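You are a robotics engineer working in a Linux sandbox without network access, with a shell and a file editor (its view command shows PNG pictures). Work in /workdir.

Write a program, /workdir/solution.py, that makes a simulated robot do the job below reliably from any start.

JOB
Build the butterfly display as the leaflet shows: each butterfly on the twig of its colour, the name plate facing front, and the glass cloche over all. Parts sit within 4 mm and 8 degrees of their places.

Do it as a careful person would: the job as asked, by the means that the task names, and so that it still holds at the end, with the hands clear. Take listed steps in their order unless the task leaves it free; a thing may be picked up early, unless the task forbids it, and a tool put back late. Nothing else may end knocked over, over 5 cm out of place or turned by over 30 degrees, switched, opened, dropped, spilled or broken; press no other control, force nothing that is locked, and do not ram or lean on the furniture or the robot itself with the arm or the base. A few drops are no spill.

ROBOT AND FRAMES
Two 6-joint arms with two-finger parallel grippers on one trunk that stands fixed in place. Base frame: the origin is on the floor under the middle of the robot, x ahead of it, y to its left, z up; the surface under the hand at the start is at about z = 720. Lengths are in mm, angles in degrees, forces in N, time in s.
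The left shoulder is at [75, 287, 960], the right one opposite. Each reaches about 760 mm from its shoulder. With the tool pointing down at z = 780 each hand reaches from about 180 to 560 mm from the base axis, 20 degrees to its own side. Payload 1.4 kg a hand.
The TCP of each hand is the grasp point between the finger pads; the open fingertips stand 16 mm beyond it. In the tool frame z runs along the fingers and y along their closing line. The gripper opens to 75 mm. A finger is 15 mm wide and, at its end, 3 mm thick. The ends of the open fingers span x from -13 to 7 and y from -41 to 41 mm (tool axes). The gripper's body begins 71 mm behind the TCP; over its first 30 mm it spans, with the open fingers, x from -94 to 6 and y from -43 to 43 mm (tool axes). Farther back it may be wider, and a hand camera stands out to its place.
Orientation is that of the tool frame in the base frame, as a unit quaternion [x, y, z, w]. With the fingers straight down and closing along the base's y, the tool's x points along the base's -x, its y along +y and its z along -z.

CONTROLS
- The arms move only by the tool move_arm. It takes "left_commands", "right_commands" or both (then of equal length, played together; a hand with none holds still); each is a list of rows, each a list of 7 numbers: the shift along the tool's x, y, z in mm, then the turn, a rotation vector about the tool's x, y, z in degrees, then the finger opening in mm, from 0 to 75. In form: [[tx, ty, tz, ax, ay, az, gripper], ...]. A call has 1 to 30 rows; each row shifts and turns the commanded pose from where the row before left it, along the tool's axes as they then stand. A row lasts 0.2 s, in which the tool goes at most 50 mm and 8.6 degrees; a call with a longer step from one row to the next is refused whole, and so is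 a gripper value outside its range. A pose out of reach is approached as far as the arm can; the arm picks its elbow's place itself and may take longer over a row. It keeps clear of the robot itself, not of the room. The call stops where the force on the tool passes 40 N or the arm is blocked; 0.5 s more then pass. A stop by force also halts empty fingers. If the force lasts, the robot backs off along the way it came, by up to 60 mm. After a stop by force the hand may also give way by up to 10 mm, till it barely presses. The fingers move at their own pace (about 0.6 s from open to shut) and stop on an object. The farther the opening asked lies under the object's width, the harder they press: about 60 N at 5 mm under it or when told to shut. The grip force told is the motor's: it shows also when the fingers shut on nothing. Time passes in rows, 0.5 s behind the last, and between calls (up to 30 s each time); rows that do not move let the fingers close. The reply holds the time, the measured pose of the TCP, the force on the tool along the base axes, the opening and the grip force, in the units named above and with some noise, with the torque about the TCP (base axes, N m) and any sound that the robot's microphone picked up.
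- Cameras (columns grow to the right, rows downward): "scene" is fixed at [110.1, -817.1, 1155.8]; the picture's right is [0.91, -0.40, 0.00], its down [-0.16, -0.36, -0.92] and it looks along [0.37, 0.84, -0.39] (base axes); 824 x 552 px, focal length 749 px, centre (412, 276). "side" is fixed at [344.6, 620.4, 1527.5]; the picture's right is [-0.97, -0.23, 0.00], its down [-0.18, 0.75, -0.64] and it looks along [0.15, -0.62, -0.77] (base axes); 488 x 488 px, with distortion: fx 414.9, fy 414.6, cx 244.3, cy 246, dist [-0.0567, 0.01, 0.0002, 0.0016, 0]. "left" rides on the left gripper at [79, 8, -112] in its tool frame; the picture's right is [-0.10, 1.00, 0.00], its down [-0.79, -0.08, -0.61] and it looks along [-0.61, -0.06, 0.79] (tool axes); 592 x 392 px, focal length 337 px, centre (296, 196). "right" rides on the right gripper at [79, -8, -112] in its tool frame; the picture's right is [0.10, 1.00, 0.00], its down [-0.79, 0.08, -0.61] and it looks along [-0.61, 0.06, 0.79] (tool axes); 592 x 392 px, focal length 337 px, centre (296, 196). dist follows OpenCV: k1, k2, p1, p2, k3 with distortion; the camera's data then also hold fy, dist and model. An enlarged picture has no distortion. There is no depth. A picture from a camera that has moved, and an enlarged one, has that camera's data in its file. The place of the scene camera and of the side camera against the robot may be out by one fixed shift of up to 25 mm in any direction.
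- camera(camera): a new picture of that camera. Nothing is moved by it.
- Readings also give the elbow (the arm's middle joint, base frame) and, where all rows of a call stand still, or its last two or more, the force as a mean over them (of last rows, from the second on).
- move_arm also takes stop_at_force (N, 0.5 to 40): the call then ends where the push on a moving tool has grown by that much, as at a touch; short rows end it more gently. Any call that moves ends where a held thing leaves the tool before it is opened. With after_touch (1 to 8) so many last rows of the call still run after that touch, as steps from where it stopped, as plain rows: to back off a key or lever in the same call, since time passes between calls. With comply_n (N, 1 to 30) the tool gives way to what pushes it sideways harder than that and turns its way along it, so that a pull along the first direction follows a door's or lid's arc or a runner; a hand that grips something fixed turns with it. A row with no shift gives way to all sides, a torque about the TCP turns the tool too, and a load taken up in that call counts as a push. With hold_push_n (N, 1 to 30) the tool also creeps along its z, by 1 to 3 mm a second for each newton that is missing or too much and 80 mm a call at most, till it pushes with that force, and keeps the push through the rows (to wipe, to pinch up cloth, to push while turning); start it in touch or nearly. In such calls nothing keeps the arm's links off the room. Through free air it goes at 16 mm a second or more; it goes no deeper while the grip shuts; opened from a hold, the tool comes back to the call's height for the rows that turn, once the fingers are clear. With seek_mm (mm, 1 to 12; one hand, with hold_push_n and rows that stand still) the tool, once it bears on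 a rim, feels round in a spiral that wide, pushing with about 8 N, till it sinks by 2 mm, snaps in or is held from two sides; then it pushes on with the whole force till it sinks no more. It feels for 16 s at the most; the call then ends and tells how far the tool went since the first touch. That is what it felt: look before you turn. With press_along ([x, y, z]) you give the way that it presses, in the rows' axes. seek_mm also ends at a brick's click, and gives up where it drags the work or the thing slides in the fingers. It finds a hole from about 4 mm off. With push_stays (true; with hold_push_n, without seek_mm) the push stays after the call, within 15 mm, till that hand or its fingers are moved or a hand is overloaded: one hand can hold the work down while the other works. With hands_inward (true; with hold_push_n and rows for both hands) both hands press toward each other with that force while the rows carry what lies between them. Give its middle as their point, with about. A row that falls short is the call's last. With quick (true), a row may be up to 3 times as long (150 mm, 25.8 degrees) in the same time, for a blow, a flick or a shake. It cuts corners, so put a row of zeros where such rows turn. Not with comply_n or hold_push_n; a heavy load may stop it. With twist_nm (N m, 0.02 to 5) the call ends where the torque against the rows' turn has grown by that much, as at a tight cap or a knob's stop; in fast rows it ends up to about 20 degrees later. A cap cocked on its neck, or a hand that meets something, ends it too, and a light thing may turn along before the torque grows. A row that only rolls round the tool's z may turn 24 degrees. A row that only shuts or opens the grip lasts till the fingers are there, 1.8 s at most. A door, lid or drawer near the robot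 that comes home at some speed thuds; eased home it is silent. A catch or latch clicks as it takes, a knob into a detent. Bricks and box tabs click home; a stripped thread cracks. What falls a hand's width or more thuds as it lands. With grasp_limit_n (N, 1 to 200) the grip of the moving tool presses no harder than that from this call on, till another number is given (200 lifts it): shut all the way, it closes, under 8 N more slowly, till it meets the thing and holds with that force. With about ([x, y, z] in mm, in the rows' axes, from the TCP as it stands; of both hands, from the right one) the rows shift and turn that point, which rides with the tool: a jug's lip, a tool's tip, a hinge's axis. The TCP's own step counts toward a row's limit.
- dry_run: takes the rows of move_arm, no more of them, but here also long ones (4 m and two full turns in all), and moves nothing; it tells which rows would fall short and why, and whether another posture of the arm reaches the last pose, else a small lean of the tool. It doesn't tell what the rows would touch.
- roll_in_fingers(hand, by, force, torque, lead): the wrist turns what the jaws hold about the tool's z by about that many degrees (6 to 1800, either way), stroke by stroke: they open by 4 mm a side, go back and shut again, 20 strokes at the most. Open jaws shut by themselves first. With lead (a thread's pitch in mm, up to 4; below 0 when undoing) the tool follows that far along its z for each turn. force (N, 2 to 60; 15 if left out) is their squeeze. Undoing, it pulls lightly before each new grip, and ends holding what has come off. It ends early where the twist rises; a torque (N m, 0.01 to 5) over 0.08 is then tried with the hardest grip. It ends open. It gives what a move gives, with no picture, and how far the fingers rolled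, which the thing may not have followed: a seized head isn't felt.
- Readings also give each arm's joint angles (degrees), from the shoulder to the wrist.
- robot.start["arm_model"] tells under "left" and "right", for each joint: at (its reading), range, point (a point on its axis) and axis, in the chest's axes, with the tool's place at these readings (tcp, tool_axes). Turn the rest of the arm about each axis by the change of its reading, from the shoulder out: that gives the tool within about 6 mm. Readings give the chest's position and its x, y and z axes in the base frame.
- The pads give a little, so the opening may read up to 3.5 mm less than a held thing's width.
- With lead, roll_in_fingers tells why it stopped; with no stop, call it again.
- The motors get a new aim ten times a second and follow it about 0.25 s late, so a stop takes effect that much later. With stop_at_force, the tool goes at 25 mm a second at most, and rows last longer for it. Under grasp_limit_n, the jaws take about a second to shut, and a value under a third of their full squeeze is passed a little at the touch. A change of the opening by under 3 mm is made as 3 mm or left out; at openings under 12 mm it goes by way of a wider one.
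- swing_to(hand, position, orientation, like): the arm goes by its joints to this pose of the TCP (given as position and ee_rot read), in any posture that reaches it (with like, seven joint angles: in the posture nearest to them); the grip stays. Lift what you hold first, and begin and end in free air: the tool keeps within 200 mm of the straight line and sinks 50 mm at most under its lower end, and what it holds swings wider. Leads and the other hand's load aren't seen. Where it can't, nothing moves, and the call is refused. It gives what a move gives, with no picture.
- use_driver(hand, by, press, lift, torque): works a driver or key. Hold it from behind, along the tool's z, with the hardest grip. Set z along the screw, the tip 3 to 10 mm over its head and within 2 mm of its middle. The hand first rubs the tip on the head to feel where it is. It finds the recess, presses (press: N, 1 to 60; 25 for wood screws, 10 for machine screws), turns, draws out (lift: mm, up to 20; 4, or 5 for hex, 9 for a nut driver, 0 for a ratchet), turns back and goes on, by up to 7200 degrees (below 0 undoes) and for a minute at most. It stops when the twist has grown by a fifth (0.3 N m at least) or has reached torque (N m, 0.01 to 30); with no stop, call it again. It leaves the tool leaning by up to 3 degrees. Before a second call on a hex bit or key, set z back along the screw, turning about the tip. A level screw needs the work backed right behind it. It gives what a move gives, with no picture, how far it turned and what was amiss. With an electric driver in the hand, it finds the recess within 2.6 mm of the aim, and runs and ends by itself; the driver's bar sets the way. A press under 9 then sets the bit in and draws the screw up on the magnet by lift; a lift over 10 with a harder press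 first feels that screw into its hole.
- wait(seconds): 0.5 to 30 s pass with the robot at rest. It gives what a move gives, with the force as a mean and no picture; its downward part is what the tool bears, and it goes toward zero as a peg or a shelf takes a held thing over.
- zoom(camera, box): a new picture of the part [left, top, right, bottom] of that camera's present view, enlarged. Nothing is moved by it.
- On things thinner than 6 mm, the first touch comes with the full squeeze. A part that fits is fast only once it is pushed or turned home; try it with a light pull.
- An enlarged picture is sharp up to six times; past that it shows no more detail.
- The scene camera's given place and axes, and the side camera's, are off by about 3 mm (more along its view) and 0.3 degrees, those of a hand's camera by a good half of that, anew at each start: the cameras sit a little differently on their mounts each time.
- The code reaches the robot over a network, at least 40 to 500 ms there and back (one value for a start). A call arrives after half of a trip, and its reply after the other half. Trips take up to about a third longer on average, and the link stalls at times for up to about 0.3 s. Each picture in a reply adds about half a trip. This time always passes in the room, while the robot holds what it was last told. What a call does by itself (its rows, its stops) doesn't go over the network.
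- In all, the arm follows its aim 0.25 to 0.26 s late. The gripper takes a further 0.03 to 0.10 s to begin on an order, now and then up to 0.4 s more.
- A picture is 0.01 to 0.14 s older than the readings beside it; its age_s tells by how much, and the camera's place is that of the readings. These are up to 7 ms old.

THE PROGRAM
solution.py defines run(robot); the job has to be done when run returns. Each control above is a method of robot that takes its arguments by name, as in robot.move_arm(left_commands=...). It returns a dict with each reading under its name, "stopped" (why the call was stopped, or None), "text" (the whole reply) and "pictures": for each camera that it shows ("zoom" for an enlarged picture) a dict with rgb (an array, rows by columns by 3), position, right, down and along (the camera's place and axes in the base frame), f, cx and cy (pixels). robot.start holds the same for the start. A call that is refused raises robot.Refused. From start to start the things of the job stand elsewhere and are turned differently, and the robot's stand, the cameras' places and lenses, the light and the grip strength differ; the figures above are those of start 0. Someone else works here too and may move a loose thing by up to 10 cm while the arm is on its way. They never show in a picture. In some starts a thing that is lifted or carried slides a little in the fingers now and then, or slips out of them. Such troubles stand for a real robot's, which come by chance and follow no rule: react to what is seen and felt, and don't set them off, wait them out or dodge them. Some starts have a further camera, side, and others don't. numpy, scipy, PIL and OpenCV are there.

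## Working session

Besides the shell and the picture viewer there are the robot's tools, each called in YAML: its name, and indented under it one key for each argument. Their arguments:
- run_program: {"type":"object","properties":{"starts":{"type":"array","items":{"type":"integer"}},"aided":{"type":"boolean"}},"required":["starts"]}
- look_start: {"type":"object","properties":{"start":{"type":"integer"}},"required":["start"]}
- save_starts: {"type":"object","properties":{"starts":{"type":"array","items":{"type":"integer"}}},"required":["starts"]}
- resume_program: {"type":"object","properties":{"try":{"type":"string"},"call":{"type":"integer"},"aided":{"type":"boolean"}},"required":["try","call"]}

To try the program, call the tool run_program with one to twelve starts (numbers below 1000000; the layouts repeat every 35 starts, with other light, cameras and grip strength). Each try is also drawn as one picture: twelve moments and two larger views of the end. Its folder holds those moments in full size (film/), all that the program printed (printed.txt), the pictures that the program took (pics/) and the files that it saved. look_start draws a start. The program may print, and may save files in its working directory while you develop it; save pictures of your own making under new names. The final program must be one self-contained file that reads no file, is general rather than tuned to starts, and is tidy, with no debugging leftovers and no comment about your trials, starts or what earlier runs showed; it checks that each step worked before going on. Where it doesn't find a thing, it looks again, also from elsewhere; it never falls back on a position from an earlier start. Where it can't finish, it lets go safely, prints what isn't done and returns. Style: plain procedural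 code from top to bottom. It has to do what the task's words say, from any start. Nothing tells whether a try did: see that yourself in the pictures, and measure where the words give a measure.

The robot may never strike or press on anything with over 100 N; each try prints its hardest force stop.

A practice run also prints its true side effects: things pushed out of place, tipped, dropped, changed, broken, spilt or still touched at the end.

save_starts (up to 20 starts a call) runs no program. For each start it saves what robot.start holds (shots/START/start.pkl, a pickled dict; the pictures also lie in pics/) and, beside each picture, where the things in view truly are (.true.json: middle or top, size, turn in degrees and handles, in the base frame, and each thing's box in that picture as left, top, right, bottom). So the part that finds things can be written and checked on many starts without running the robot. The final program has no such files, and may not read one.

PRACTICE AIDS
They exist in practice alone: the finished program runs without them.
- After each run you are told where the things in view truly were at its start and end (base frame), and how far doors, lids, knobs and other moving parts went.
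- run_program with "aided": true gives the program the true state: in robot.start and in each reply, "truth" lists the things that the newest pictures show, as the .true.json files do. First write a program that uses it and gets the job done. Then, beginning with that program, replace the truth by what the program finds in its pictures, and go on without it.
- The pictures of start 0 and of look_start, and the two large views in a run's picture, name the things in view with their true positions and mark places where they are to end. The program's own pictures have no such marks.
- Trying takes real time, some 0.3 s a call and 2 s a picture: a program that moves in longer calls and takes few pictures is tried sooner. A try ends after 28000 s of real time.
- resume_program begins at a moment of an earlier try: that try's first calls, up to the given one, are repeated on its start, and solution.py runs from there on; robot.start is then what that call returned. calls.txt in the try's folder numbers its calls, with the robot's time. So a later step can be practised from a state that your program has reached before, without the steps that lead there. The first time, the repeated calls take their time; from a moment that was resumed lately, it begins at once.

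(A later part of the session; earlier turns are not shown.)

```bash
cd /workdir && sed -n '128,223p' src/b_shapes.py; sed -n '1,48p' src/c_vision.py
```

```text
              lathe([(0.9, 25), (1.7, 43), (1.1, 48.3)], "black", sides=8, rough=0.2)]
    for side in (-1, 1):
        for corners, half, shade, rough in ((fore, 0.35, "wing", 0.4), (hind, 0.2, "wing", 0.4),
                                            (patch, 0.4, colour, np.inf)):
            corners = [(x, side * y, z) for y, z in corners for x in (-half, half)]
            pieces.append(solid(corners, shade, rough=rough))
    return shape(pieces)


def ornament_shape(*pieces):
    return shape([*pieces, lathe([(1.6, 0), (3, 3.5), (3, 9.5)], "wood", sides=16, spacing=1)])


def base_shape():
    pieces = [lathe([(73.1, 0), (76, -12)], "moss", sides=90, spacing=6),
              lathe([(100, TRAY), (100, -20), (93, -4)], "mahogany", sides=36, spacing=4, rough=np.inf),
              slot(SLOT_X, 0, 0, 3, 28.5), slot(TRUNK_X, 0, 0, 6.9, 6.9)]
    for at, colour in zip(RINGS.values(), ("brown", "red", "yellow")):
        pieces += [disc(6.16, 0.15, colour, at), disc(3.27, 0.18, "hole", at)]
    return shape(pieces)


def tray_shape():
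    """The racks and stands that are fixed on the tray."""
    blocks = [((x - 11, x + 11), (y - 95, y + 95), -20) for x, y in RACKS]
    blocks += [((x - 20, x + 20), (y - 20, y + 20), -20) for x, y in STANDS.values()]
    blocks += [((-151, -129), (-36, 36), -24), ((-111, -89), (265, 415), -22)]
    holes = [disc(2.4, -20, "hole", at) for at in RACK_HOLES] + [slot(-140, 0, -24, 3, 28.5)]
    holes += [slot(x, y, -20, 6.9, 6.9) for x, y in STANDS.values()]
    return shape([box(xs, ys, (TRAY, top), "wood", 3) for xs, ys, top in blocks] + holes)


RACKS = ((55, -215), (-20, -260), (-95, -305))
RACK_HOLES = [(x, y + step) for x, y in RACKS for step in (-75, 0, 75)]
STANDS = {"lower branch": (-85, 190), "upper branch": (75, 180)}
FINGERTIP = [(5.5, 37.5, 15.7), (5.5, 39.9, 15.7), (-6.5, 37.5, 15.5), (6.5, 43.3, -3.9), (6.5, 37.5, -3.9)]
SHAPES = {
    "base": base_shape(),
    "tray": tray_shape(),
    "fingertips": shape([solid([(x, side * y, z) for x, y, z in FINGERTIP], "finger", 1) for side in (-1, 1)]),
    "fir cone": ornament_shape(lathe([(4, 9.3), (8.2, 12.3), (10.3, 17), (10.7, 22), (9.9, 28), (6.9, 36.5),
                                      (2.6, 43)], "scales", rough=1.0)),
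    "toadstool": ornament_shape(lathe([(12.5, 30), (12.3, 33), (9.8, 37), (5, 40), (1, 41)], "red"),
                                lathe([(6.8, 8), (5.4, 30.5)], "stem")),
    "snail": ornament_shape(lathe([(5.5, 13.5), (8.4, 16), (9.2, 19), (8.2, 22), (1.2, 31)], "shell",
                                  rough=1.2),
                            lathe([(6, 8), (6, 12.5)], "olive")),
    "name plate": shape([box((-2.5, 2.5), (-28, 28), (0, 29), "black"),
                         box((-2.53, -2.47), (-25, 25), (10, 27), "gold")]),
    "lower branch": branch_shape([lathe([(14.3, 12), (13.8, 38), (12.8, 64)], "bark", spacing=3, rough=0.3),
                                  disc(12.7, 64, "wood"),
                                  prism(key_outline(6.9), (64, 64.06), "hole")], LOWER_SLEEVES),
    "upper branch": branch_shape([lathe([(12.8, 12), (10.8, 33), (8.3, 54.5)], "bark", spacing=3, rough=0.4)],
                                 UPPER_SLEEVES),
    "cloche": shape([lathe([(7, 190), (13, 195), (13, 207), (6, 212.5)], "knob", rough=0.4),
                     lathe([(81.75, 0.47), (81.75, 0.53)], "rim", sides=90, spacing=4),
                     lathe([(83, 1), (83, 128), (77, 149), (59, 167), (32, 179), (5, 183)], None,
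                           sides=36, spacing=5)]),
    **{colour + " butterfly": butterfly_shape(colour) for colour in (*LOWER_SLEEVES, *UPPER_SLEEVES)},
}


def finger_pieces(side):
    """One finger with its slide, shut, in the tool's frame."""
    cuts = [(16, -6, 3), (0, -22, 8), (-30, -50, 21), (-57, -96, 28), (-85, -96, 28)]
    return [solid([(x, side * y, z) for z, back, thick in cuts[first:last]
                   for x in (back, 6.5) for y in (0, thick)], spacing=8)
            for first, last in ((0, 2), (1, 3), (2, 4), (3, 5))]


FINGERS = {side: finger_pieces(side) for side in (-1, 1)}
PALM = [box((-96, 7), (-45, 45), (-100, -68), spacing=12),
        lathe([(30, -85), (30, -195)], at=(-43, 0), sides=10, spacing=12),
        box((62, 104), (-28, 28), (-143, -96), spacing=12),
        box((-20, 70), (-14, 14), (-133, -107), spacing=12)]
ARM_PIECES = {2: box((-35, 280), (-38, 38), (-20, 95), spacing=16),
              3: box((-35, 110), (-38, 38), (-35, 75), spacing=16)}


def hand_pieces(opening):
    """The gripper's pieces, each with its place in the tool's frame."""
    fingers = [(piece, shift(0, side * opening / 2, 0)) for side in FINGERS for piece in FINGERS[side]]
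    return fingers + [(piece, np.eye(4)) for piece in PALM]


def arm_pieces(arm, joints, opening):
    """The pieces of a whole arm, each with its place in the table frame."""
    frames = links(arm["hand"], joints + arm["offsets"])
    tool = true_tool(arm, joints)
    return ([(piece, tool @ place) for piece, place in hand_pieces(opening)]
            + [(piece, arm["mount"] @ frames[link]) for link, piece in ARM_PIECES.items()])


def placed_pieces(name, pose):
    """The pieces of a thing that hide what is behind them."""
    return [(piece, pose) for piece in SHAPES[name]["pieces"] if name != "cloche"]


# ------------------------------------------------------------------ vision

# hue, half width of hue, least and most saturation, least and most brightness
COLOURS = {
    "moss": (76, 18, 0.40, 0.85, 0.15, 0.9), "green": (115, 22, 0.45, 1, 0.15, 1),
    "teal": (175, 20, 0.40, 1, 0.12, 1), "blue": (227, 16, 0.50, 1, 0.15, 1),
    "purple": (273, 18, 0.38, 1, 0.12, 1), "pink": (340, 14, 0.25, 0.62, 0.3, 1),
    "red": (4, 10, 0.64, 1, 0.15, 1), "orange": (25, 7, 0.74, 1, 0.33, 1),
    "yellow": (47, 8, 0.62, 1, 0.25, 1), "gold": (40, 6, 0.6, 0.9, 0.2, 0.85),
    "olive": (42, 10, 0.45, 0.8, 0.12, 0.6), "brown": (24, 5, 0.53, 0.88, 0.08, 0.48),
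    "bark": (27, 7, 0.33, 0.62, 0.1, 0.55), "twig": (27, 7, 0.33, 0.62, 0.1, 0.55),
    "wood": (31, 6, 0.38, 0.7, 0.25, 1), "white": (30, 180, 0, 0.17, 0.35, 1),
    "stem": (35, 25, 0.08, 0.42, 0.2, 1), "pin": (30, 180, 0, 0.4, 0.1, 1),
    "shell": (43, 6, 0.62, 0.9, 0.25, 1), "mahogany": (16, 8, 0.4, 0.85, 0.08, 0.6),
    "wing": (30, 180, 0, 0.45, 0, 0.5), "scales": (23, 6, 0.4, 0.9, 0.03, 0.72),
    "black": (30, 180, 0, 1, 0, 0.2), "finger": (30, 180, 0, 0.35, 0, 0.35),
}
MOSS_RGB, DIMMEST = np.array([0.37, 0.42, 0.215]), 0.04
# how far from the expected outline edges are sought, round by round
NEAR, FAR = (2.5, 1.5, 0.8, 0.6), (8, 6, 4, 2.5, 1.5, 0.8)


def picture_from(shot, pose, point, balance, fingers, other_arm):
    """A picture with its camera's pose, its pixels per mm at a point and what blocks its view.

    The fingers' pieces are placed in the camera's frame, the other arm's in the table frame.
    """
    rgb = cv2.GaussianBlur(shot["rgb"].astype(np.float32), (0, 0), 0.8) * np.float32(balance / 255)
    return dict(log=np.log(rgb + DIMMEST), pose=pose, f=shot["f"], centre=np.array([shot["cx"], shot["cy"]]) - 0.5,
                scale=shot["f"] / norm(point - pose[:3, 3]), fingers=fingers, other_arm=other_arm, maps={})


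def project(picture, points):
    local = (points - picture["pose"][:3, 3]) @ picture["pose"][:3, :3]
    return local[..., :2] / np.maximum(local[..., 2:], 1) * picture["f"] + picture["centre"]


def rays(picture, pixels):
    flat = (np.asarray(pixels) - picture["centre"]) / picture["f"]
    return unit(np.c_[flat, np.ones(len(flat))] @ picture["pose"][:3, :3].T)


def inside(picture, pixels, border=2):
    size = np.array(picture["log"].shape[1::-1])
    return ((pixels > border) & (pixels < size - 1 - border)).all(axis=-1)
```

```bash
cd /workdir && cat src/d_motion.py src/e_looking.py
```

```text
# ------------------------------------------------------------------ motion

REST = np.array([0.0, -8.0, 78.0, 70.0, 0.0, 0.0])
OPEN, ARMS_APART = 75.0, 30.0


def reading_of(reply, hand):
    return frame(Rotation.from_quat(reply[hand + "_ee_rot"]).as_matrix(), reply[hand + "_position"])


def camera_of(shot):
    return frame(np.array([shot["right"], shot["down"], shot["along"]]).T, shot["position"])


def new_arm(start, hand):
    reading, shot = reading_of(start, hand), start["pictures"][hand]
    lens = inv(reading) @ camera_of(shot)
    return dict(hand=hand, command=reading, joints=joints_for(hand, reading), play=0.0,
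                offsets=np.zeros(6), lead=np.zeros(2), mount=shift(0, 0, -MOSS_HEIGHT), lens=lens, camera=lens,
                f=shot["f"], centre=np.array([shot["cx"], shot["cy"]]), balance=np.ones(3),
                size=np.array(shot["rgb"].shape[1::-1]), opening=OPEN, width=start[hand + "_width"],
                holds=None, held=None, drift=np.zeros(3), gripped=0.0, load=0.0,
                friction=np.zeros(6), aim=joints_for(hand, reading), watched=np.zeros(3))


def other_arm(cell, arm):
    return cell["arms"][OTHER[arm["hand"]]]


def tool_of(arm):
    return true_tool(arm, arm["joints"])


def held_pose(arm):
    return tool_of(arm) @ arm["held"]


def command_for(arm, joints):
    """The pose to command so that the motors come to these angles against friction and load."""
    return links(arm["hand"], joints + arm["friction"] - give(arm, joints))[-1]


def set_aim(arm, joints):
    """Notes the angles that the motors are sent to, and to which side friction then holds them back."""
    friction = arm["friction"] + FRICTION_RATE * (joints - arm["aim"])
    arm.update(aim=joints, friction=np.clip(friction, -FRICTION_LAG, FRICTION_LAG))


def send(cell, arm, poses, speed=1.0, **options):
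    """Commands a run of poses in the robot's frame; tells whether the call was stopped."""
    rows = []
    for pose in poses:
        step = inv(arm["command"]) @ pose
        count = int(max(norm(step[:3, 3]) / 48, norm(turn_of(step)) / 8.3) / speed) + 1
        for index in range(count):
            row = inv(between(np.eye(4), step, index / count)) @ between(np.eye(4), step, (index + 1) / count)
            rows.append([*map(float, row[:3, 3]), *map(float, turn_of(row)), float(arm["opening"])])
        arm["command"] = pose
    fell_short = False
    for first in range(0, len(rows), 30):
        reply = cell["robot"].move_arm(**{arm["hand"] + "_commands": rows[first:first + 30]}, **options)
        for hand, each in cell["arms"].items():
            joints = joints_for(hand, reading_of(reply, hand))
            play = np.clip(each["play"] + each["joints"][0] - joints[0], -FIRST_JOINT_PLAY, FIRST_JOINT_PLAY)
            each.update(joints=joints, play=play, width=reply[hand + "_width"])
        fell_short = fell_short or "out of reach" in reply["text"]
        if reply["stopped"]:
            break
    lag = inv(command_for(arm, arm["joints"])) @ arm["command"]
    if reply["stopped"] or (fell_short and (norm(lag[:3, 3]) > 10 or norm(turn_of(lag)) > 2)):
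        arm.update(command=command_for(arm, arm["joints"]), aim=arm["joints"])
    return bool(reply["stopped"])


def set_fingers(cell, arm, opening, **options):
    arm["opening"] = opening
    send(cell, arm, [arm["command"]] * 2, **options)


def drive(cell, arm, joints, speed):
    """Sends the motors straight to these angles and lets the arm come to rest."""
    if not joint_room(joints) > -3:
        raise Trouble("a pose is out of the %s arm's reach" % arm["hand"])
    set_aim(arm, joints)
    send(cell, arm, [command_for(arm, joints)] * 3, speed)


def nudge(cell, arm, pose, share=1.0, speed=0.3):
    """Moves straight by a share of the way from where the tool is to a pose."""
    drive(cell, arm, arm["aim"] + share * (motor_joints(arm, pose) - arm["joints"]), speed)


def miss_of(arm, pose):
    """The way that the tool, or the foot of a part that it holds, has to go to a pose, and the angle."""
    tool, foot = tool_of(arm), arm["held"][:3, 3] if arm["holds"] else np.zeros(3)
    return apply(pose, foot) - apply(tool, foot), norm(turn_of(inv(tool) @ pose))


def approach(cell, arm, pose, share=1.0, speed=0.17):
    """Nudges the tool toward a pose; a turn too small for the wrist to make is left out."""
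    way, angle = miss_of(arm, pose)
    nudge(cell, arm, pose if angle > 0.8 else shift(way) @ tool_of(arm), share, speed)


def settle(cell, arm, pose, within=0.8, tries=5):
    """Nudges the tool until the readings put it at a pose."""
    for index in range(tries):
        way, angle = miss_of(arm, pose)
        if norm(way) < within and angle < within + 0.5:
            break
        approach(cell, arm, pose, 1.0 if index == 0 else 0.8)


def sheet(corner, across, up, spacing=14):
    """Points over a parallelogram."""
    u, v = (np.linspace(0, 1, int(norm(np.array(side)) / spacing) + 2) for side in (across, up))
    return (np.array(corner) + u[:, None, None] * np.array(across) + v[:, None] * np.array(up)).reshape(-1, 3)


BEAM = np.r_[sheet((160, -485, 825), (0, 970, 0), (0, 0, 70)), sheet((100, -485, 895), (0, 970, 0), (60, 0, 0))]
LEAFLET = sheet((172, -200, TABLE), (0, 800, 0), (120, 0, 280), 20)


def obstacles(cell, arm, without=(), other_at=None):
    """Points on all that this arm must not touch, highest first; each with a margin.

    The other arm counts as standing at the joint angles other_at, if they are given.
    """
    groups = [(apply(arm["mount"], BEAM), 12), (LEAFLET, 8)]
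    for name, pose in cell["poses"].items():
        if name not in without:
            groups.append((apply(pose, SHAPES[name]["cloud"]), 4 if name == "cloche" else 0))
    if "cloche" not in cell["poses"] and not any(each["holds"] == "cloche" for each in cell["arms"].values()):
        groups.append((sheet((-60, 180, 178), (230, 0, 0), (0, 340, 0)), 4))
    if other_at is not None:
        groups += [(apply(pose, piece["skin"][:, :3]), ARMS_APART)
                   for piece, pose in carried_pieces(other_arm(cell, arm), other_at)]
    cloud = np.concatenate([np.c_[points, np.full(len(points), margin)] for points, margin in groups])
    return cloud[np.argsort(-cloud[:, 2])].T.copy()


def carried_pieces(arm, joints):
    pieces = arm_pieces(arm, joints, max(arm["width"], arm["opening"]))
    if arm["holds"]:
        pieces.append((SHAPES[arm["holds"]]["hull"], true_tool(arm, joints) @ arm["held"]))
    return pieces


def floor_under(points):
    on_tray = (np.abs(points[..., 0] + 16) < 152) & (np.abs(points[..., 1] - 3) < 439)
    return np.where(on_tray, TRAY - 0.5, TABLE)


def clearance(pieces, cloud, enough, floor=True):
    """The least gap between (piece, pose) pairs and a cloud or the floor, up to enough."""
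    least = enough
    for piece, pose in pieces:
        corners = apply(pose, piece["corners"])
        low, high = corners.min(axis=0) - enough - ARMS_APART, corners.max(axis=0) + enough + ARMS_APART
        if floor:
            least = min(least, (corners[:, 2] - floor_under(corners)).min())
        near = cloud[:, np.searchsorted(-cloud[2], -high[2]):np.searchsorted(-cloud[2], -low[2])]
        near = near[:, (near[0] > low[0]) & (near[0] < high[0]) & (near[1] > low[1]) & (near[1] < high[1])]
        if near.size:
            local = (near[:3].T - pose[:3, 3]) @ pose[:3, :3]
            least = min(least, -(depth_in(piece, local) + near[3]).max())
    return least


def leg(arm, start, end, spacing):
    """Joint angles from start to end, so that no part of the hand moves farther between two."""
    count = int(np.abs(end - start) @ (8, 7, 6, 4, 3, 2) / spacing) + 2
    return np.linspace(start, end, count)


def route(arm, goal, cloud):
    """Corners of a way in joint angles that stays clear, lifted as far as it has to be."""
    start = arm["joints"]
    gaps = [clearance(carried_pieces(arm, joints), cloud, 14) - 1 for joints in (start, goal)]

    def is_clear(corners):
        for begin, end in zip(corners, corners[1:]):
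            for joints in leg(arm, begin, end, 14):
                ramps = [gap + 0.02 * (np.abs(joints - near) @ (8, 7, 6, 4, 3, 2))
                         for gap, near in zip(gaps, (start, goal))]
                if joint_room(joints) < -2 or clearance(carried_pieces(arm, joints), cloud, 14) < min(13, *ramps):
                    return False
        return True

    def lifted(joints, lift):
        return np.clip(joints + lift * np.array([0, -1, 0, 0.3, 0, 0]), JOINT_LOW + 1, JOINT_HIGH - 1)

    lifts = sorted(itertools.product((0, 6, 12, 20, 30), repeat=2), key=sum)
    ways = [[lifted(start, first), lifted(goal, last)] for first, last in lifts]
    ways += [[first, REST, last] for first, last in ways]
    ways += [[first, (first + last) / 2 + RANDOM.normal(size=6) * 18, last] for first, last in ways[:25] * 6]
    for way in ways:
        corners = [start] + [joints for joints in way if np.abs(joints - start).max() > 0
                             and np.abs(joints - goal).max() > 0] + [goal]
        if is_clear(corners):
            return corners
    return None


def stand_back(cell, arm):
    """Takes an empty hand to its resting place, if there is a way."""
    if not arm["holds"] and np.abs(arm["joints"] - REST).max() > 5:
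        corners = route(arm, REST, obstacles(cell, arm, other_at=other_arm(cell, arm)["joints"]))
        if corners is not None:
            follow(cell, arm, corners)


def try_travel(cell, arm, goal):
    """Takes the arm to these joint angles, if there is a way; the other arm makes room."""
    if joint_room(goal) < -2:
        return False
    other = other_arm(cell, arm)
    cloud = obstacles(cell, arm, other_at=other["joints"])
    crowded = clearance(carried_pieces(arm, goal), cloud[:, cloud[3] == ARMS_APART], 30, False) < 30
    corners = None if crowded and not other["holds"] else route(arm, goal, cloud)
    if corners is None and not other["holds"]:
        stand_back(cell, other)
        corners = route(arm, goal, obstacles(cell, arm, other_at=other["joints"]))
    if corners is not None:
        follow(cell, arm, corners)
    return corners is not None


def travel(cell, arm, goal):
    if not try_travel(cell, arm, goal):
        raise Trouble("there is no clear way for the %s arm" % arm["hand"])


def follow(cell, arm, corners):
    poses, speed = [], 0.5 if arm["load"] else 0.95
    for begin, end in zip(corners, corners[1:]):
        fine = links(arm["hand"], np.linspace(begin, end, 40))[-1]
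        steps = inv(fine[:-1]) @ fine[1:]
        rows = np.cumsum(np.r_[0, np.maximum(norm(steps[:, :3, 3]) / 48, norm(turn_of(steps)) / 8.3)]) / speed
        count = int(rows[-1] * 1.03) + 1
        marks = np.r_[0.4, np.arange(1, count + 1) - 0.4, count, count] / count
        shares = np.interp(np.sort(marks) * rows[-1], rows, np.linspace(0, 1, 40))
        set_aim(arm, end)
        poses += list(command_for(arm, begin + shares[:, None] * (end - begin)))
    if send(cell, arm, poses[:-1]):
        raise Trouble("the %s arm was stopped on its way" % arm["hand"])


# ----------------------------------------------------------------- looking

def photograph(cell, arm, point, radius):
    """A picture by this hand's camera, enlarged to a ball round a point."""
    local = apply(inv(tool_of(arm) @ arm["camera"]), point)
    half = np.clip(radius * arm["f"] / max(local[2], 1) / arm["size"][1], 1 / 12, 0.5) * arm["size"]
    middle = np.clip(arm["centre"] + arm["f"] * local[:2] / max(local[2], 1), half, arm["size"] - half)
    reply = cell["robot"].zoom(camera=arm["hand"], box=[*map(float, middle - half), *map(float, middle + half)])
    shot = reply["pictures"]["zoom"]
    joints = joints_for(arm["hand"], camera_of(shot) @ inv(arm["lens"]))
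    fingers = [(piece, inv(arm["camera"]) @ place) for piece, place in hand_pieces(arm["width"])[:8]]
    other = other_arm(cell, arm)
    picture = picture_from(shot, true_tool(arm, joints) @ arm["camera"], point, arm["balance"], fingers,
                           arm_pieces(other, other["joints"], other["width"]))
    return dict(picture, joints=joints, play=arm["play"])


def standing_pieces(cell, without=()):
    """The pieces of all things at rest that can hide something."""
    return [piece for name, pose in cell["poses"].items() if name not in without
            for piece in placed_pieces(name, pose)]


def viewpoints(arm, point, distances, pitches):
    """Reachable joint angles that show a point beyond the fingertips, with the camera's places."""
    yaw, pitch, distance = (grid.ravel() for grid in
                            np.meshgrid(np.arange(-120, 121, 12.0), pitches, distances))
    tools = pointing(yaw, pitch)
    cameras = tools @ arm["camera"]
    eyes = point - distance[:, None] * (cameras[:, :3, :3] @ unit(np.array([0, -0.3, 1])))
    tools[:, :3, 3] = eyes - cameras[:, :3, 3]
    joints = rough_joints(arm, tools)
    reachable = joint_room(joints) > 4
    return joints[reachable], eyes[reachable]


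def go_to_best(cell, arm, joints, costs, gap=25):
    """Travels to the cheapest of these postures that is clear; tells whether there was one."""
    other = other_arm(cell, arm)
    cloud = obstacles(cell, arm, other_at=other["joints"] if other["holds"] else REST)
    clear = (goal for goal in joints[np.argsort(costs)] if clearance(carried_pieces(arm, goal), cloud, gap) >= gap)
    return any(try_travel(cell, arm, goal) for goal in itertools.islice(clear, 8))


def look_at(cell, arm, point, radius, count, distances, side=np.zeros(3)):
    """Pictures of a ball round a point, from directions that differ well and lie toward a side."""
    pictures, other = [], other_arm(cell, arm)
    if norm(tool_of(other)[:2, 3] - point[:2]) < 300:
        stand_back(cell, other)
    joints, eyes = viewpoints(arm, point, distances, (-8, 4, 14, 24, 34))
    blind = hidden(point, eyes, [(piece, pose) for piece, pose in standing_pieces(cell)
                                 if depth_in(piece, apply(inv(pose), [point]))[0] < -3])
    for _ in range(count):
        costs = (np.abs(joints - arm["joints"]).max(axis=1) / 8 + norm(eyes - point) / 12 + 25 * blind
                 - 70 * np.minimum(unit(eyes - point) @ side, 0.6))
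        for picture in pictures:
            apart = np.degrees(np.arccos(np.clip(unit(eyes - point) @ unit(picture["pose"][:3, 3] - point), -1, 1)))
            costs += np.maximum(40 - apart, 0) ** 2 / 20
        if not go_to_best(cell, arm, joints, costs):
            raise Trouble("the %s hand finds no place to look from" % arm["hand"])
        pictures.append(photograph(cell, arm, point, radius))
    return pictures


def blobs(picture, colour, least):
    """Rays to the patches of a colour, largest first, with their areas in square radians."""
    mask = (colour_map(picture, colour, 1) > 127).astype(np.uint8)
    _, _, stats, middles = cv2.connectedComponentsWithStats(mask)
    areas = stats[1:, cv2.CC_STAT_AREA] / picture["f"] ** 2
    order = [index for index in np.argsort(-areas) if areas[index] > least]
    return rays(picture, middles[1:][order]), areas[order]


def sight_base(picture, guess, doubt):
    """The base's pose in one picture, with the weights of its six values; None if unsure."""
    for _ in range(3):
        pose = search([picture], "base", [guess], doubt, [])[0]
        turns = fit_edges([picture], "base", pose, (20, 10), reaches=(5, 4, 3, 2))["pose"] @ spin(2, np.arange(0, 360, 1.5))
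        pose = turns[colour_scores([picture], [SPOTS["base"]], turns, 2).argmax()]
        fit = fit_edges([picture], "base", pose, (20, 10), reaches=(4, 3, 2.5, 1.5, 1, 0.7), slack=(0.4, 0.04))
        if fit["support"] > 0.72:
            return fit["pose"], np.linalg.cholesky(inv(inv(fit["information"])[:6, :6])).T
    return None


def find_base(cell):
    """Looks over the table for the moss and makes the base's frame the table frame."""
    for point, hand in itertools.product(((490, -50, 0), (430, 100, 0), (520, -200, 0)), HANDS[::-1]):
        arm, point = cell["arms"][hand], np.array(point, float)
        joints, eyes = viewpoints(arm, point, (360, 390), (4, 16))
        travel(cell, arm, joints[np.abs(joints - REST).max(axis=1).argmin()])
        picture = photograph(cell, arm, point, 190)
        eye = picture["pose"][:3, 3]
        for ray in blobs(picture, "moss", 0.01)[0][:3]:
            middle = eye - ray * eye[2] / ray[2]
            sighting = sight_base(photograph(cell, arm, middle, 100), shift(middle), (12, 2))
            if sighting:
                base = shift(sighting[0][:2, 3].tolist() + [0]) @ spin(2, heading(sighting[0][:, 0]))
                for each in cell["arms"].values():
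                    each["mount"] = inv(base) @ each["mount"]
                cell["poses"].update(base=np.eye(4), tray=np.eye(4))
                return
        travel(cell, arm, REST)
    raise Trouble("the base was not found")


def fit_arm(arm, start, sightings, pictures):
    """Fits an arm's mounting, joint offsets, camera and lead to sightings of the base and of its fingertips."""
    shoulder, middle, tips = shift(SHOULDER[arm["hand"]]), SHAPES["base"]["middle"], SHAPES["fingertips"]["middle"]
    joints, play, seen, weights = map(np.array, zip(*sightings))
    views = [dict(picture, pose=arm["lens"], fingers=[], other_arm=[]) for picture in pictures]
    fingers = fit_edges(views, "fingertips", np.eye(4), (4, 0.01), reaches=FAR + (0.6, 0.6), slack=(0.05, 0.01))
    tips_seen = apply(inv(arm["lens"]) @ fingers["pose"], tips)
    tip_weights = (fingers["support"] > 0.4) / np.array([0.3, 0.3, 0.7])
    doubts = np.r_[np.repeat([25, 2, 1.5, 2.5, 1.5, 0.2], 3), 4, 4]

    def tuned(values):
        return dict(mount=start @ shoulder @ twist(values[:6]) @ inv(shoulder), offsets=values[6:12],
                    camera=arm["lens"] @ twist(values[12:18]), lead=values[18:] + values[9:11] * (4.2, -1.5))

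    def residuals(values):
        trial = dict(arm, play=play, **tuned(values))
        bases = true_tool(trial, joints) @ trial["camera"] @ seen
        errors = np.c_[bases[:, :3, :3] @ middle + bases[:, :3, 3] - middle, turn_of(bases)]
        return np.r_[(weights @ errors[..., None]).ravel(), values / doubts,
                     (apply(inv(trial["camera"]), tips) - tips_seen) * tip_weights]

    arm.update(tuned(least_squares(residuals, np.zeros(20), 7, 2.5)))


def calibrate(cell, arm):
    """Learns an arm's errors and its camera's colour cast from pictures of the base in ten postures.

    Tells whether the base stayed in sight.
    """
    start, sightings, pictures, greens, misses = arm["mount"], [], [], [], 0
    while len(sightings) < 10:
        if misses > 3 or len(pictures) > 20:
            return False
        early = len(sightings) < 2
        joints, eyes = viewpoints(arm, np.zeros(3), (330, 400) if early else (250, 320, 400), (-8, 4, 16, 28, 38))
        tips = true_tool(arm, joints)[:, 2, 3]
        costs = np.abs(joints - arm["joints"]).max(axis=1) / 8 + 1000 * (tips < (150 if early else 100))
        if pictures:
            costs -= np.min([norm((joints - each["joints"]) * (2, 1, 1, 1, 1, 0.5)) for each in pictures], axis=0)
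        any(go_to_best(cell, arm, joints, costs, gap) for gap in ((50, 35, 25) if early else (25,)))
        picture = photograph(cell, arm, np.zeros(3), 130 if early else 95)
        sighting = sight_base(picture, np.eye(4), (15, 2) if len(sightings) < 3 else (5, 1))
        pictures.append(picture)
        misses = 0 if sighting else misses + 1
        if sighting:
            sightings.append((picture["joints"], picture["play"], inv(picture["pose"]) @ sighting[0], sighting[1]))
            fit_arm(arm, start, sightings, pictures)
            moss = project(picture, apply(sighting[0], ring(55, 0)))
            greens.append(np.exp(np.median(sample(picture["log"], moss[None])[0], axis=0)) - DIMMEST)
    arm["balance"] = arm["balance"] * MOSS_RGB / np.median(greens, axis=0)
    stand_back(cell, arm)
    return True
```

```bash
cd /workdir && cat src/f_finding.py
```

```text
# ----------------------------------------------------------------- finding

BUTTERFLIES = [colour + " butterfly" for colour in (*LOWER_SLEEVES, *UPPER_SLEEVES)]
KEY_COLOURS = {"lower branch": ("green", "blue", "orange"), "upper branch": ("purple", "teal", "pink"),
               "toadstool": ("red",), "snail": ("shell",), "fir cone": ("scales",), "name plate": ("gold",),
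               **{name: (name.split()[0], "brown") for name in BUTTERFLIES}}
LEFT_PLACES = [(60, 180), (-130, 190), (-140, 380), (-40, 480)]
RIGHT_PLACES = [(-110, -30), (0, -170), (-50, -330)]
ALL_PLACES = [(x, y) for x in (-150, 50) for y in range(-400, 501, 180)]
LIKELY, SURE = 0.38, 0.55
STANDING, SLIDING, TIGHT = (3, 3, 1, 0.1, 0.1, 0.1), (6, 6, 0.1, 0.01, 0.01, 3), (0.3, 0.04)
FRONT, PIVOT, KNOB = np.array([-1.0, 0.0, 0.0]), (0, 0, 9), (0, 0, 201)
HOLDERS = {"name plate": shift([(-140, 0, -31)]),
           **dict.fromkeys(BUTTERFLIES, shift([(*at, -31.4) for at in RACK_HOLES]))}
ATTITUDES = frame(Rotation.random(900, 0).as_matrix())
UPRIGHTS = spin(2, np.arange(0, 360, 10.0))
STABLE_TILTS = {"fir cone": (0, 90), "snail": (0, 90), "toadstool": (0, 76, 156)}


def attitudes_of(name):
    """Sets of attitudes in which a part may lie."""
    if name in STABLE_TILTS:
        return [turns @ spin(1, tilt) for tilt in STABLE_TILTS[name]
                for turns in np.split(UPRIGHTS, 3 if tilt == 90 else 1)]
    return [UPRIGHTS, ATTITUDES]


def plausibility(name, pose):
    """Below 1 for a pose in which a part would not rest by itself."""
    unsteady = min(abs(tilt_of(pose) - tilt) for tilt in STABLE_TILTS.get(name, [tilt_of(pose)]))
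    return np.interp(unsteady, (15, 35), (1, 0.75))


def middle_of(name, pose):
    return apply(pose, SHAPES[name]["middle"])


def focus_of(name, pose, margin):
    """The middle and the radius of the ball that a close picture of a part has to show."""
    if name == "cloche":
        return apply(pose, KNOB), 27 + margin
    return middle_of(name, pose), SHAPES[name]["radius"] + margin


def in_sight(picture, points, blockers=()):
    seen = inside(picture, project(picture, points))
    seen[seen] = ~unseen(picture, points[seen], blockers)
    return seen


def height_over_floor(name, poses):
    corners = SHAPES[name]["hull"]["corners"] @ np.swapaxes(poses[..., :3, :3], -1, -2) + poses[..., None, :3, 3]
    return (corners[..., 2] - floor_under(corners)).min(axis=-1)


def is_free(point, known):
    """Whether a point lies clear of the known things."""
    return all(norm(apply(pose, SHAPES[name]["cloud"]) - point).min() > 6
               for name, pose in known.items() if name != "tray")


def glimpses(pictures, colour, size, known):
    """Points at which patches of a colour, about size mm across, line up in the pictures."""
    heights, lines = np.arange(-42, 150, 2.0), []
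    alike = [(pose @ piece["middle"])[:3] for name, place in known.items()
             for piece, pose in placed_pieces(name, place) if piece["colour"] == colour]
    for picture in pictures:
        eye = picture["pose"][:3, 3]
        for ray, area in zip(*blobs(picture, colour, (0.3 * size / eye[2]) ** 2)):
            explained = any(norm(np.cross(point - eye, ray)) < 7 for point in alike)
            if ray[2] < -0.3 and area < (2 * size / eye[2]) ** 2 and not explained:
                lines.append(eye + np.outer((heights - eye[2]) / ray[2], ray))
    if not lines:
        return []
    points = np.concatenate(lines[:300])
    agreed, count = np.zeros(len(points)), np.full(len(points), 1.0)
    for picture in pictures:
        pixels, seen = project(picture, points)[None], in_sight(picture, points)
        blur = int(0.25 * size * picture["f"] / picture["pose"][2, 3])
        near, wide = (likeness(picture, colour, pixels, each)[0] for each in (blur, 6 * blur + 3))
        agreed, count = agreed + seen * (near - wide), count + seen
    scores = (agreed / count * (np.abs(points[:, 0] + 10) < 280) * (np.abs(points[:, 1]) < 650)
              * ((points[:, 2] < 45) | (norm(points[:, :2]) < 110)))
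    chosen = []
    for index in np.argsort(-scores)[:1500]:
        point = points[index]
        if scores[index] > 0.1 and len(chosen) < 6 and all(norm(point - each) > size for each in chosen):
            if is_free(point, known):
                chosen.append(point)
    return chosen


def wing_colour(pictures, name, pose, spot_sets):
    """The colour that most of a butterfly's wing spots show, if any shows clearly."""
    wings = [spots[(colours == name.split()[0]) & (spots[:, 6] > 0)] for spots, colours in spot_sets]
    votes = {colour: colour_scores(pictures, [(spots, np.full(len(spots), colour)) for spots in wings],
                                   pose[None], 0.5)[0] for colour in (*LOWER_SLEEVES, *UPPER_SLEEVES)}
    return max(votes, key=votes.get) if max(votes.values()) > 0.3 else None


def rating_of(name, fit, blockers):
    """From 0 to 1, how well the pictures bear out a fitted part's outline and each of its colours."""
    pictures, pose = fit["pictures"], fit["pose"]
    spot_sets = [spots_in_sight(picture, name, pose, blockers) for picture in pictures]
    shares = [(max(agreed[0], 0) + 3) / (seen[0] + 5)
              for colour, (agreed, seen) in colour_tallies(pictures, spot_sets, pose[None], 0.5).items()
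              if colour not in FAINT] or [0.6]
    rating = np.sqrt(np.exp(np.mean(np.log(shares))) * fit["support"])
    if name in BUTTERFLIES and pose[2, 3] < 10:
        rating *= {name.split()[0]: 1, None: 0.75}.get(wing_colour(pictures, name, pose, spot_sets), 0.4)
    return rating


def match(cell, pictures, name, pose, doubt, slack=(0.9, 0.15)):
    """Fits a part near a pose to the pictures; gives its pose and a rating from 0 to 1."""
    blockers = standing_pieces(cell, [name])
    fits = [fit_edges(pictures, name, start, doubt, blockers, slack=slack)
            for start in (pose, search(pictures, name, [pose], doubt, blockers)[0])]
    return max(((fit["pose"], rating_of(name, fit, blockers)) for fit in fits), key=lambda guess: guess[1])


def note_move(cell, name, change):
    """Notes that a thing has moved, and with it all that is seated on it."""
    cell["poses"][name] = change @ cell["poses"][name]
    for part in cell["done"]:
        if SEATS[part][0] == name and part in cell["poses"]:
            note_move(cell, part, change)


def host_fit(pictures, host, pose, blockers, reaches=NEAR):
    """Fits the cameras to a host that stands at a pose; a branch may have turned and tipped in its socket."""
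    return fit_edges(pictures, host, pose, (0.1, 2 if host in STANDS else 0.3), blockers, reaches,
                     (reaches[0] / 2, 0.15))


def host_starts(picture, host, pose, blockers):
    """The poses from which a host is sought, each with its reaches and a handicap; the likeliest first."""
    yield pose, NEAR, 0
    by_colour = search([picture], host, [pose], (6, 0.1), blockers)[0]
    handicap = 0.03 + 0.006 * norm(middle_of(host, by_colour) - middle_of(host, pose))
    yield by_colour, NEAR, handicap
    if host in STANDS:
        turns = np.r_[np.outer((0, -4, 4, -8, 8), UP), ring(4, 0, sides=6)]
        for start, extra in ((pose, 0), (by_colour, handicap)):
            pivot = apply(start, PIVOT)
            upright = moved(start, np.r_[0, 0, 0, turn_of(swing(start[:3, 2], UP))], pivot)
            for turned in moved(upright, np.c_[0 * turns, turns], pivot):
                yield turned, NEAR, 0.04 + extra
    yield pose, FAR, 0.2


def registered(cell, pictures, host, blockers=()):
    """The pictures with their cameras placed by a host that they show; None if they do not show it.

    A picture in which the host should be seen, but is not, is marked as adrift.
    """
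    known, blockers = cell["poses"][host], standing_pieces(cell, [host]) + list(blockers)
    enough, fits = 0.35 if host == "base" else 0.5, []
    for picture in pictures:
        best = dict(support=enough, pose=known, pictures=[picture])
        for start, reaches, handicap in host_starts(picture, host, known, blockers):
            fit = host_fit([picture], host, start, blockers, reaches)
            best = max(best, dict(fit, support=fit["support"] - handicap), key=lambda each: each["support"])
            if best["support"] > 0.72 or not fit["sought"][0]:
                break
        fits.append(best)
    if all(each["support"] == enough for each in fits):
        return None
    joint = []
    for pose in (each["pose"] for each in fits if each["support"] > enough):
        views = [dict(each["pictures"][0], pose=shift(middle_of(host, pose) - middle_of(host, each["pose"]))
                      @ each["pictures"][0]["pose"]) for each in fits]
        joint.append(host_fit(views, host, pose, blockers))
    fit = max(joint, key=lambda each: each["support"])
    if host in STANDS:
        note_move(cell, host, shift(apply(known, PIVOT) - apply(fit["pose"], PIVOT)) @ fit["pose"] @ inv(known))
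    return [dict(view, pose=cell["poses"][host] @ inv(fit["pose"]) @ view["pose"], adrift=adrift)
            for view, adrift in zip(fit["pictures"], fit["found"] < 0.8 * enough * (fit["sought"] - 10))]


def follow_leads(cell, pictures, name, leads):
    """The poses that (point, seed poses) leads come to, with their ratings, best first."""
    found = []
    for point, seeds in leads:
        views = [picture for picture in pictures if in_sight(picture, point[None])[0]]
        views = sorted(views, key=lambda view: norm(view["pose"][:3, 3] - point))[:4]
        if name in STABLE_TILTS and views and norm(point[:2]) > 110:
            way = unit(sum(unit(view["pose"][:3, 3] - point) for view in views))
            seeds = np.r_[seeds, shift(np.outer(-height_over_floor(name, seeds), way / way[2])) @ seeds]
        heights = height_over_floor(name, seeds)
        seeds = seeds[(heights > -8) & ((heights < 20) | (norm(point[:2]) < 110))]
        if len(seeds) and views:
            doubt = (2, 8) if len(seeds) > 1 else (1, 2)
            found.append((*search(views, name, seeds, doubt, rounds=5, count=160), views))
    found = sorted(found, key=lambda guess: -guess[1])[:5]
    found = [match(cell, views, name, pose, (2, 6)) for pose, _, views in found]
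    return sorted(((pose, rating * plausibility(name, pose)) for pose, rating in found), key=lambda guess: -guess[1])


def guesses(cell, pictures, name):
    """Poses that a part may have anywhere in these pictures, with their ratings, best first."""
    if name == "cloche":
        return [cloche_guess(cell, pictures)]
    found = follow_leads(cell, pictures, name, [(middle_of(name, pose), pose[None]) for pose in HOLDERS.get(name, ())])
    known = {other: pose for other, pose in cell["poses"].items() if other not in (name, "cloche")}
    for colour in KEY_COLOURS[name]:
        if found and found[0][1] > 0.68:
            break
        corners = np.concatenate([piece["corners"] for piece in SHAPES[name]["pieces"] if piece["colour"] == colour])
        key, size = (corners.min(axis=0) + corners.max(axis=0)) / 2, min(np.ptp(corners, axis=0).max(), 25)
        leads = [(point, shift(point) @ turns @ shift(-key))
                 for point in glimpses(pictures, colour, size, known) for turns in attitudes_of(name)]
        found += [guess for guess in follow_leads(cell, pictures, name, leads)
                  if is_free(middle_of(name, guess[0]), known)]
        found.sort(key=lambda guess: -guess[1])
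    return found


def cloche_guess(cell, pictures):
    """The pose of the cloche upright on the tray, found by its rim, and its rating."""
    places = shift(sheet((-150, 100, TRAY), (330, 0, 0), (0, 430, 0), 4))
    scores = colour_scores(pictures, [SPOTS["cloche"]] * len(pictures), places, 3)
    pose, _ = search(pictures, "cloche", places[np.argsort(-scores)[:25]], (2, 2, 0.5, 0, 0, 0))
    return match(cell, pictures, "cloche", pose, STANDING)


def nearer_arm(cell, point):
    return min(cell["arms"].values(), key=lambda arm: norm(apply(arm["mount"], SHOULDER[arm["hand"]]) - point))


def survey(cell, places, count, side=np.zeros(3), arm=None):
    """Wide pictures of these places on the table, by this arm or else by the nearer one."""
    pictures = []
    for place in places:
        point = np.r_[place, -20.0]
        pictures += look_at(cell, arm or nearer_arm(cell, point), point, 150, count, (340, 400), side)
    return pictures


def sweep(pictures, name, pose):
    """The place, up to 12 cm from a pose, at which a thing's colours agree best with the pictures."""
    seeds = shift(sheet((-120, -120, 0), (240, 0, 0), (0, 240, 0), 6)) @ pose
    return search(pictures, name, seeds, (4, 4, 0, 0, 0, 2))[0]


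def follow_base(cell, pictures):
    """Notes where the base stands, if the pictures show that it has been moved."""
    known = cell["poses"]["base"]
    places = {name: inv(known) @ cell["poses"][name] for name in cell["done"]}

    def fit_from(start):
        blockers = [piece for name, place in places.items() for piece in placed_pieces(name, start @ place)]
        return fit_edges(pictures, "base", start, SLIDING, blockers, FAR)

    fit = fit_from(known)
    if fit["support"] < 0.6:
        turns = fit_from(sweep(pictures, "base", known))["pose"] @ spin(2, np.arange(-60, 60, 1.5))
        scores = sum(colour_scores(pictures, [SPOTS[name]] * len(pictures), turns @ place, 2)
                     for name, place in dict(places, base=np.eye(4)).items())
        fit = fit_from(turns[scores.argmax()])
    change = inv(known) @ fit["pose"]
    if fit["support"] > 0.6 and (norm(change[:2, 3]) > 2.5 or abs(turn_of(change)[2]) > 1.5):
        note_move(cell, "base", fit["pose"] @ inv(known))


def seek_base(cell):
    """Looks for the base with a free hand, round where it was last seen."""
    arm = next(arm for arm in cell["arms"].values() if not arm["holds"])
    follow_base(cell, look_at(cell, arm, cell["poses"]["base"][:3, 3], 190, 3, (380, 420, 460)))


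def survey_tray(cell, arm, places, side=np.zeros(3)):
    """Pictures of places on the tray; where the base stood off its place, the arm's frame is set by the tray."""
    pictures = survey(cell, places, 2, side, arm)
    square = spin(2, heading(arm["mount"][:, 0]))
    usual, other = (fit_edges(pictures, "tray", start, SLIDING, reaches=FAR)
                    for start in (np.eye(4), sweep(pictures, "tray", square)))
    if other["support"] < usual["support"] + 0.15 or norm(other["pose"][:2, 3]) < 8:
        return pictures
    arm["mount"] = inv(other["pose"]) @ arm["mount"]
    cell["poses"]["base"] = inv(other["pose"])
    return survey(cell, places, 2, side, arm)


def take_stock(cell):
    """Looks over the tray and notes where each part lies, or seems to."""
    pictures = survey_tray(cell, cell["arms"]["left"], LEFT_PLACES)
    pose, rating = cloche_guess(cell, pictures)
    if rating > SURE - 0.1:
        cell["poses"]["cloche"] = pose
    pictures += survey_tray(cell, cell["arms"]["right"], RIGHT_PLACES, FRONT)
    for name in sorted(KEY_COLOURS, key=lambda name: name in RINGS):
        for pose, rating in guesses(cell, pictures, name)[:1]:
            if rating > LIKELY:
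                cell["poses"][name] = pose


def inspect(cell, name, pose):
    """Looks closely at a place where a part should be; tells whether it is there."""
    (point, radius), host = focus_of(name, pose, 25), SEATS[name][0]
    near = host in cell["poses"] and norm(seat_of(cell, name)[:3, 3] - pose[:3, 3]) < 15
    arm, side = nearer_arm(cell, point), pose[:3, :3] @ FRONT * (name in HOLDERS and not near)
    if name == "cloche" and not near:
        pictures = look_at(cell, arm, pose[:3, 3], 105, 3, (300, 350, 400, 450))
    else:
        pictures = look_at(cell, arm, point, radius, 2 + (name in RINGS), (200, 250, 320),
                           -side if side[2] < -0.4 else side)
    if near:
        pictures = registered(cell, pictures, host, placed_pieces(name, pose)) or pictures
    pose, rating = match(cell, pictures, name, pose, STANDING if name == "cloche" else (2, 5))
    if rating * plausibility(name, pose) < (SURE if near else 0.72):
        pose, rating = max([(pose, rating * plausibility(name, pose))] + guesses(cell, pictures, name),
                           key=lambda guess: guess[1])
    if name in RINGS and tilt_of(pose) < 22 and not near:
        pose = moved(pose, np.r_[0, 0, 0, turn_of(swing(pose[:3, 2], UP))], middle_of(name, pose))
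    sure = rating > SURE - 0.1 * (name == "cloche")
    if sure:
        cell["poses"][name] = pose
    return sure


def locate(cell, name):
    """Makes sure where a part lies: where it was last seen, else round there, else anywhere."""
    if name in cell["poses"]:
        last = cell["poses"][name] if name == "cloche" else cell["poses"].pop(name)
        cell["hints"][name] = middle_of(name, last)[:2]
        if inspect(cell, name, last):
            return
    hint = cell["hints"].get(name, (-40, -250 if name in HOLDERS else 300))
    for place in [hint] + sorted(ALL_PLACES, key=lambda place: norm(np.subtract(place, hint))):
        for pose, rating in guesses(cell, survey(cell, [place], 3), name)[:2]:
            if rating > LIKELY and inspect(cell, name, pose):
                return
    raise Trouble("it was not found")
```

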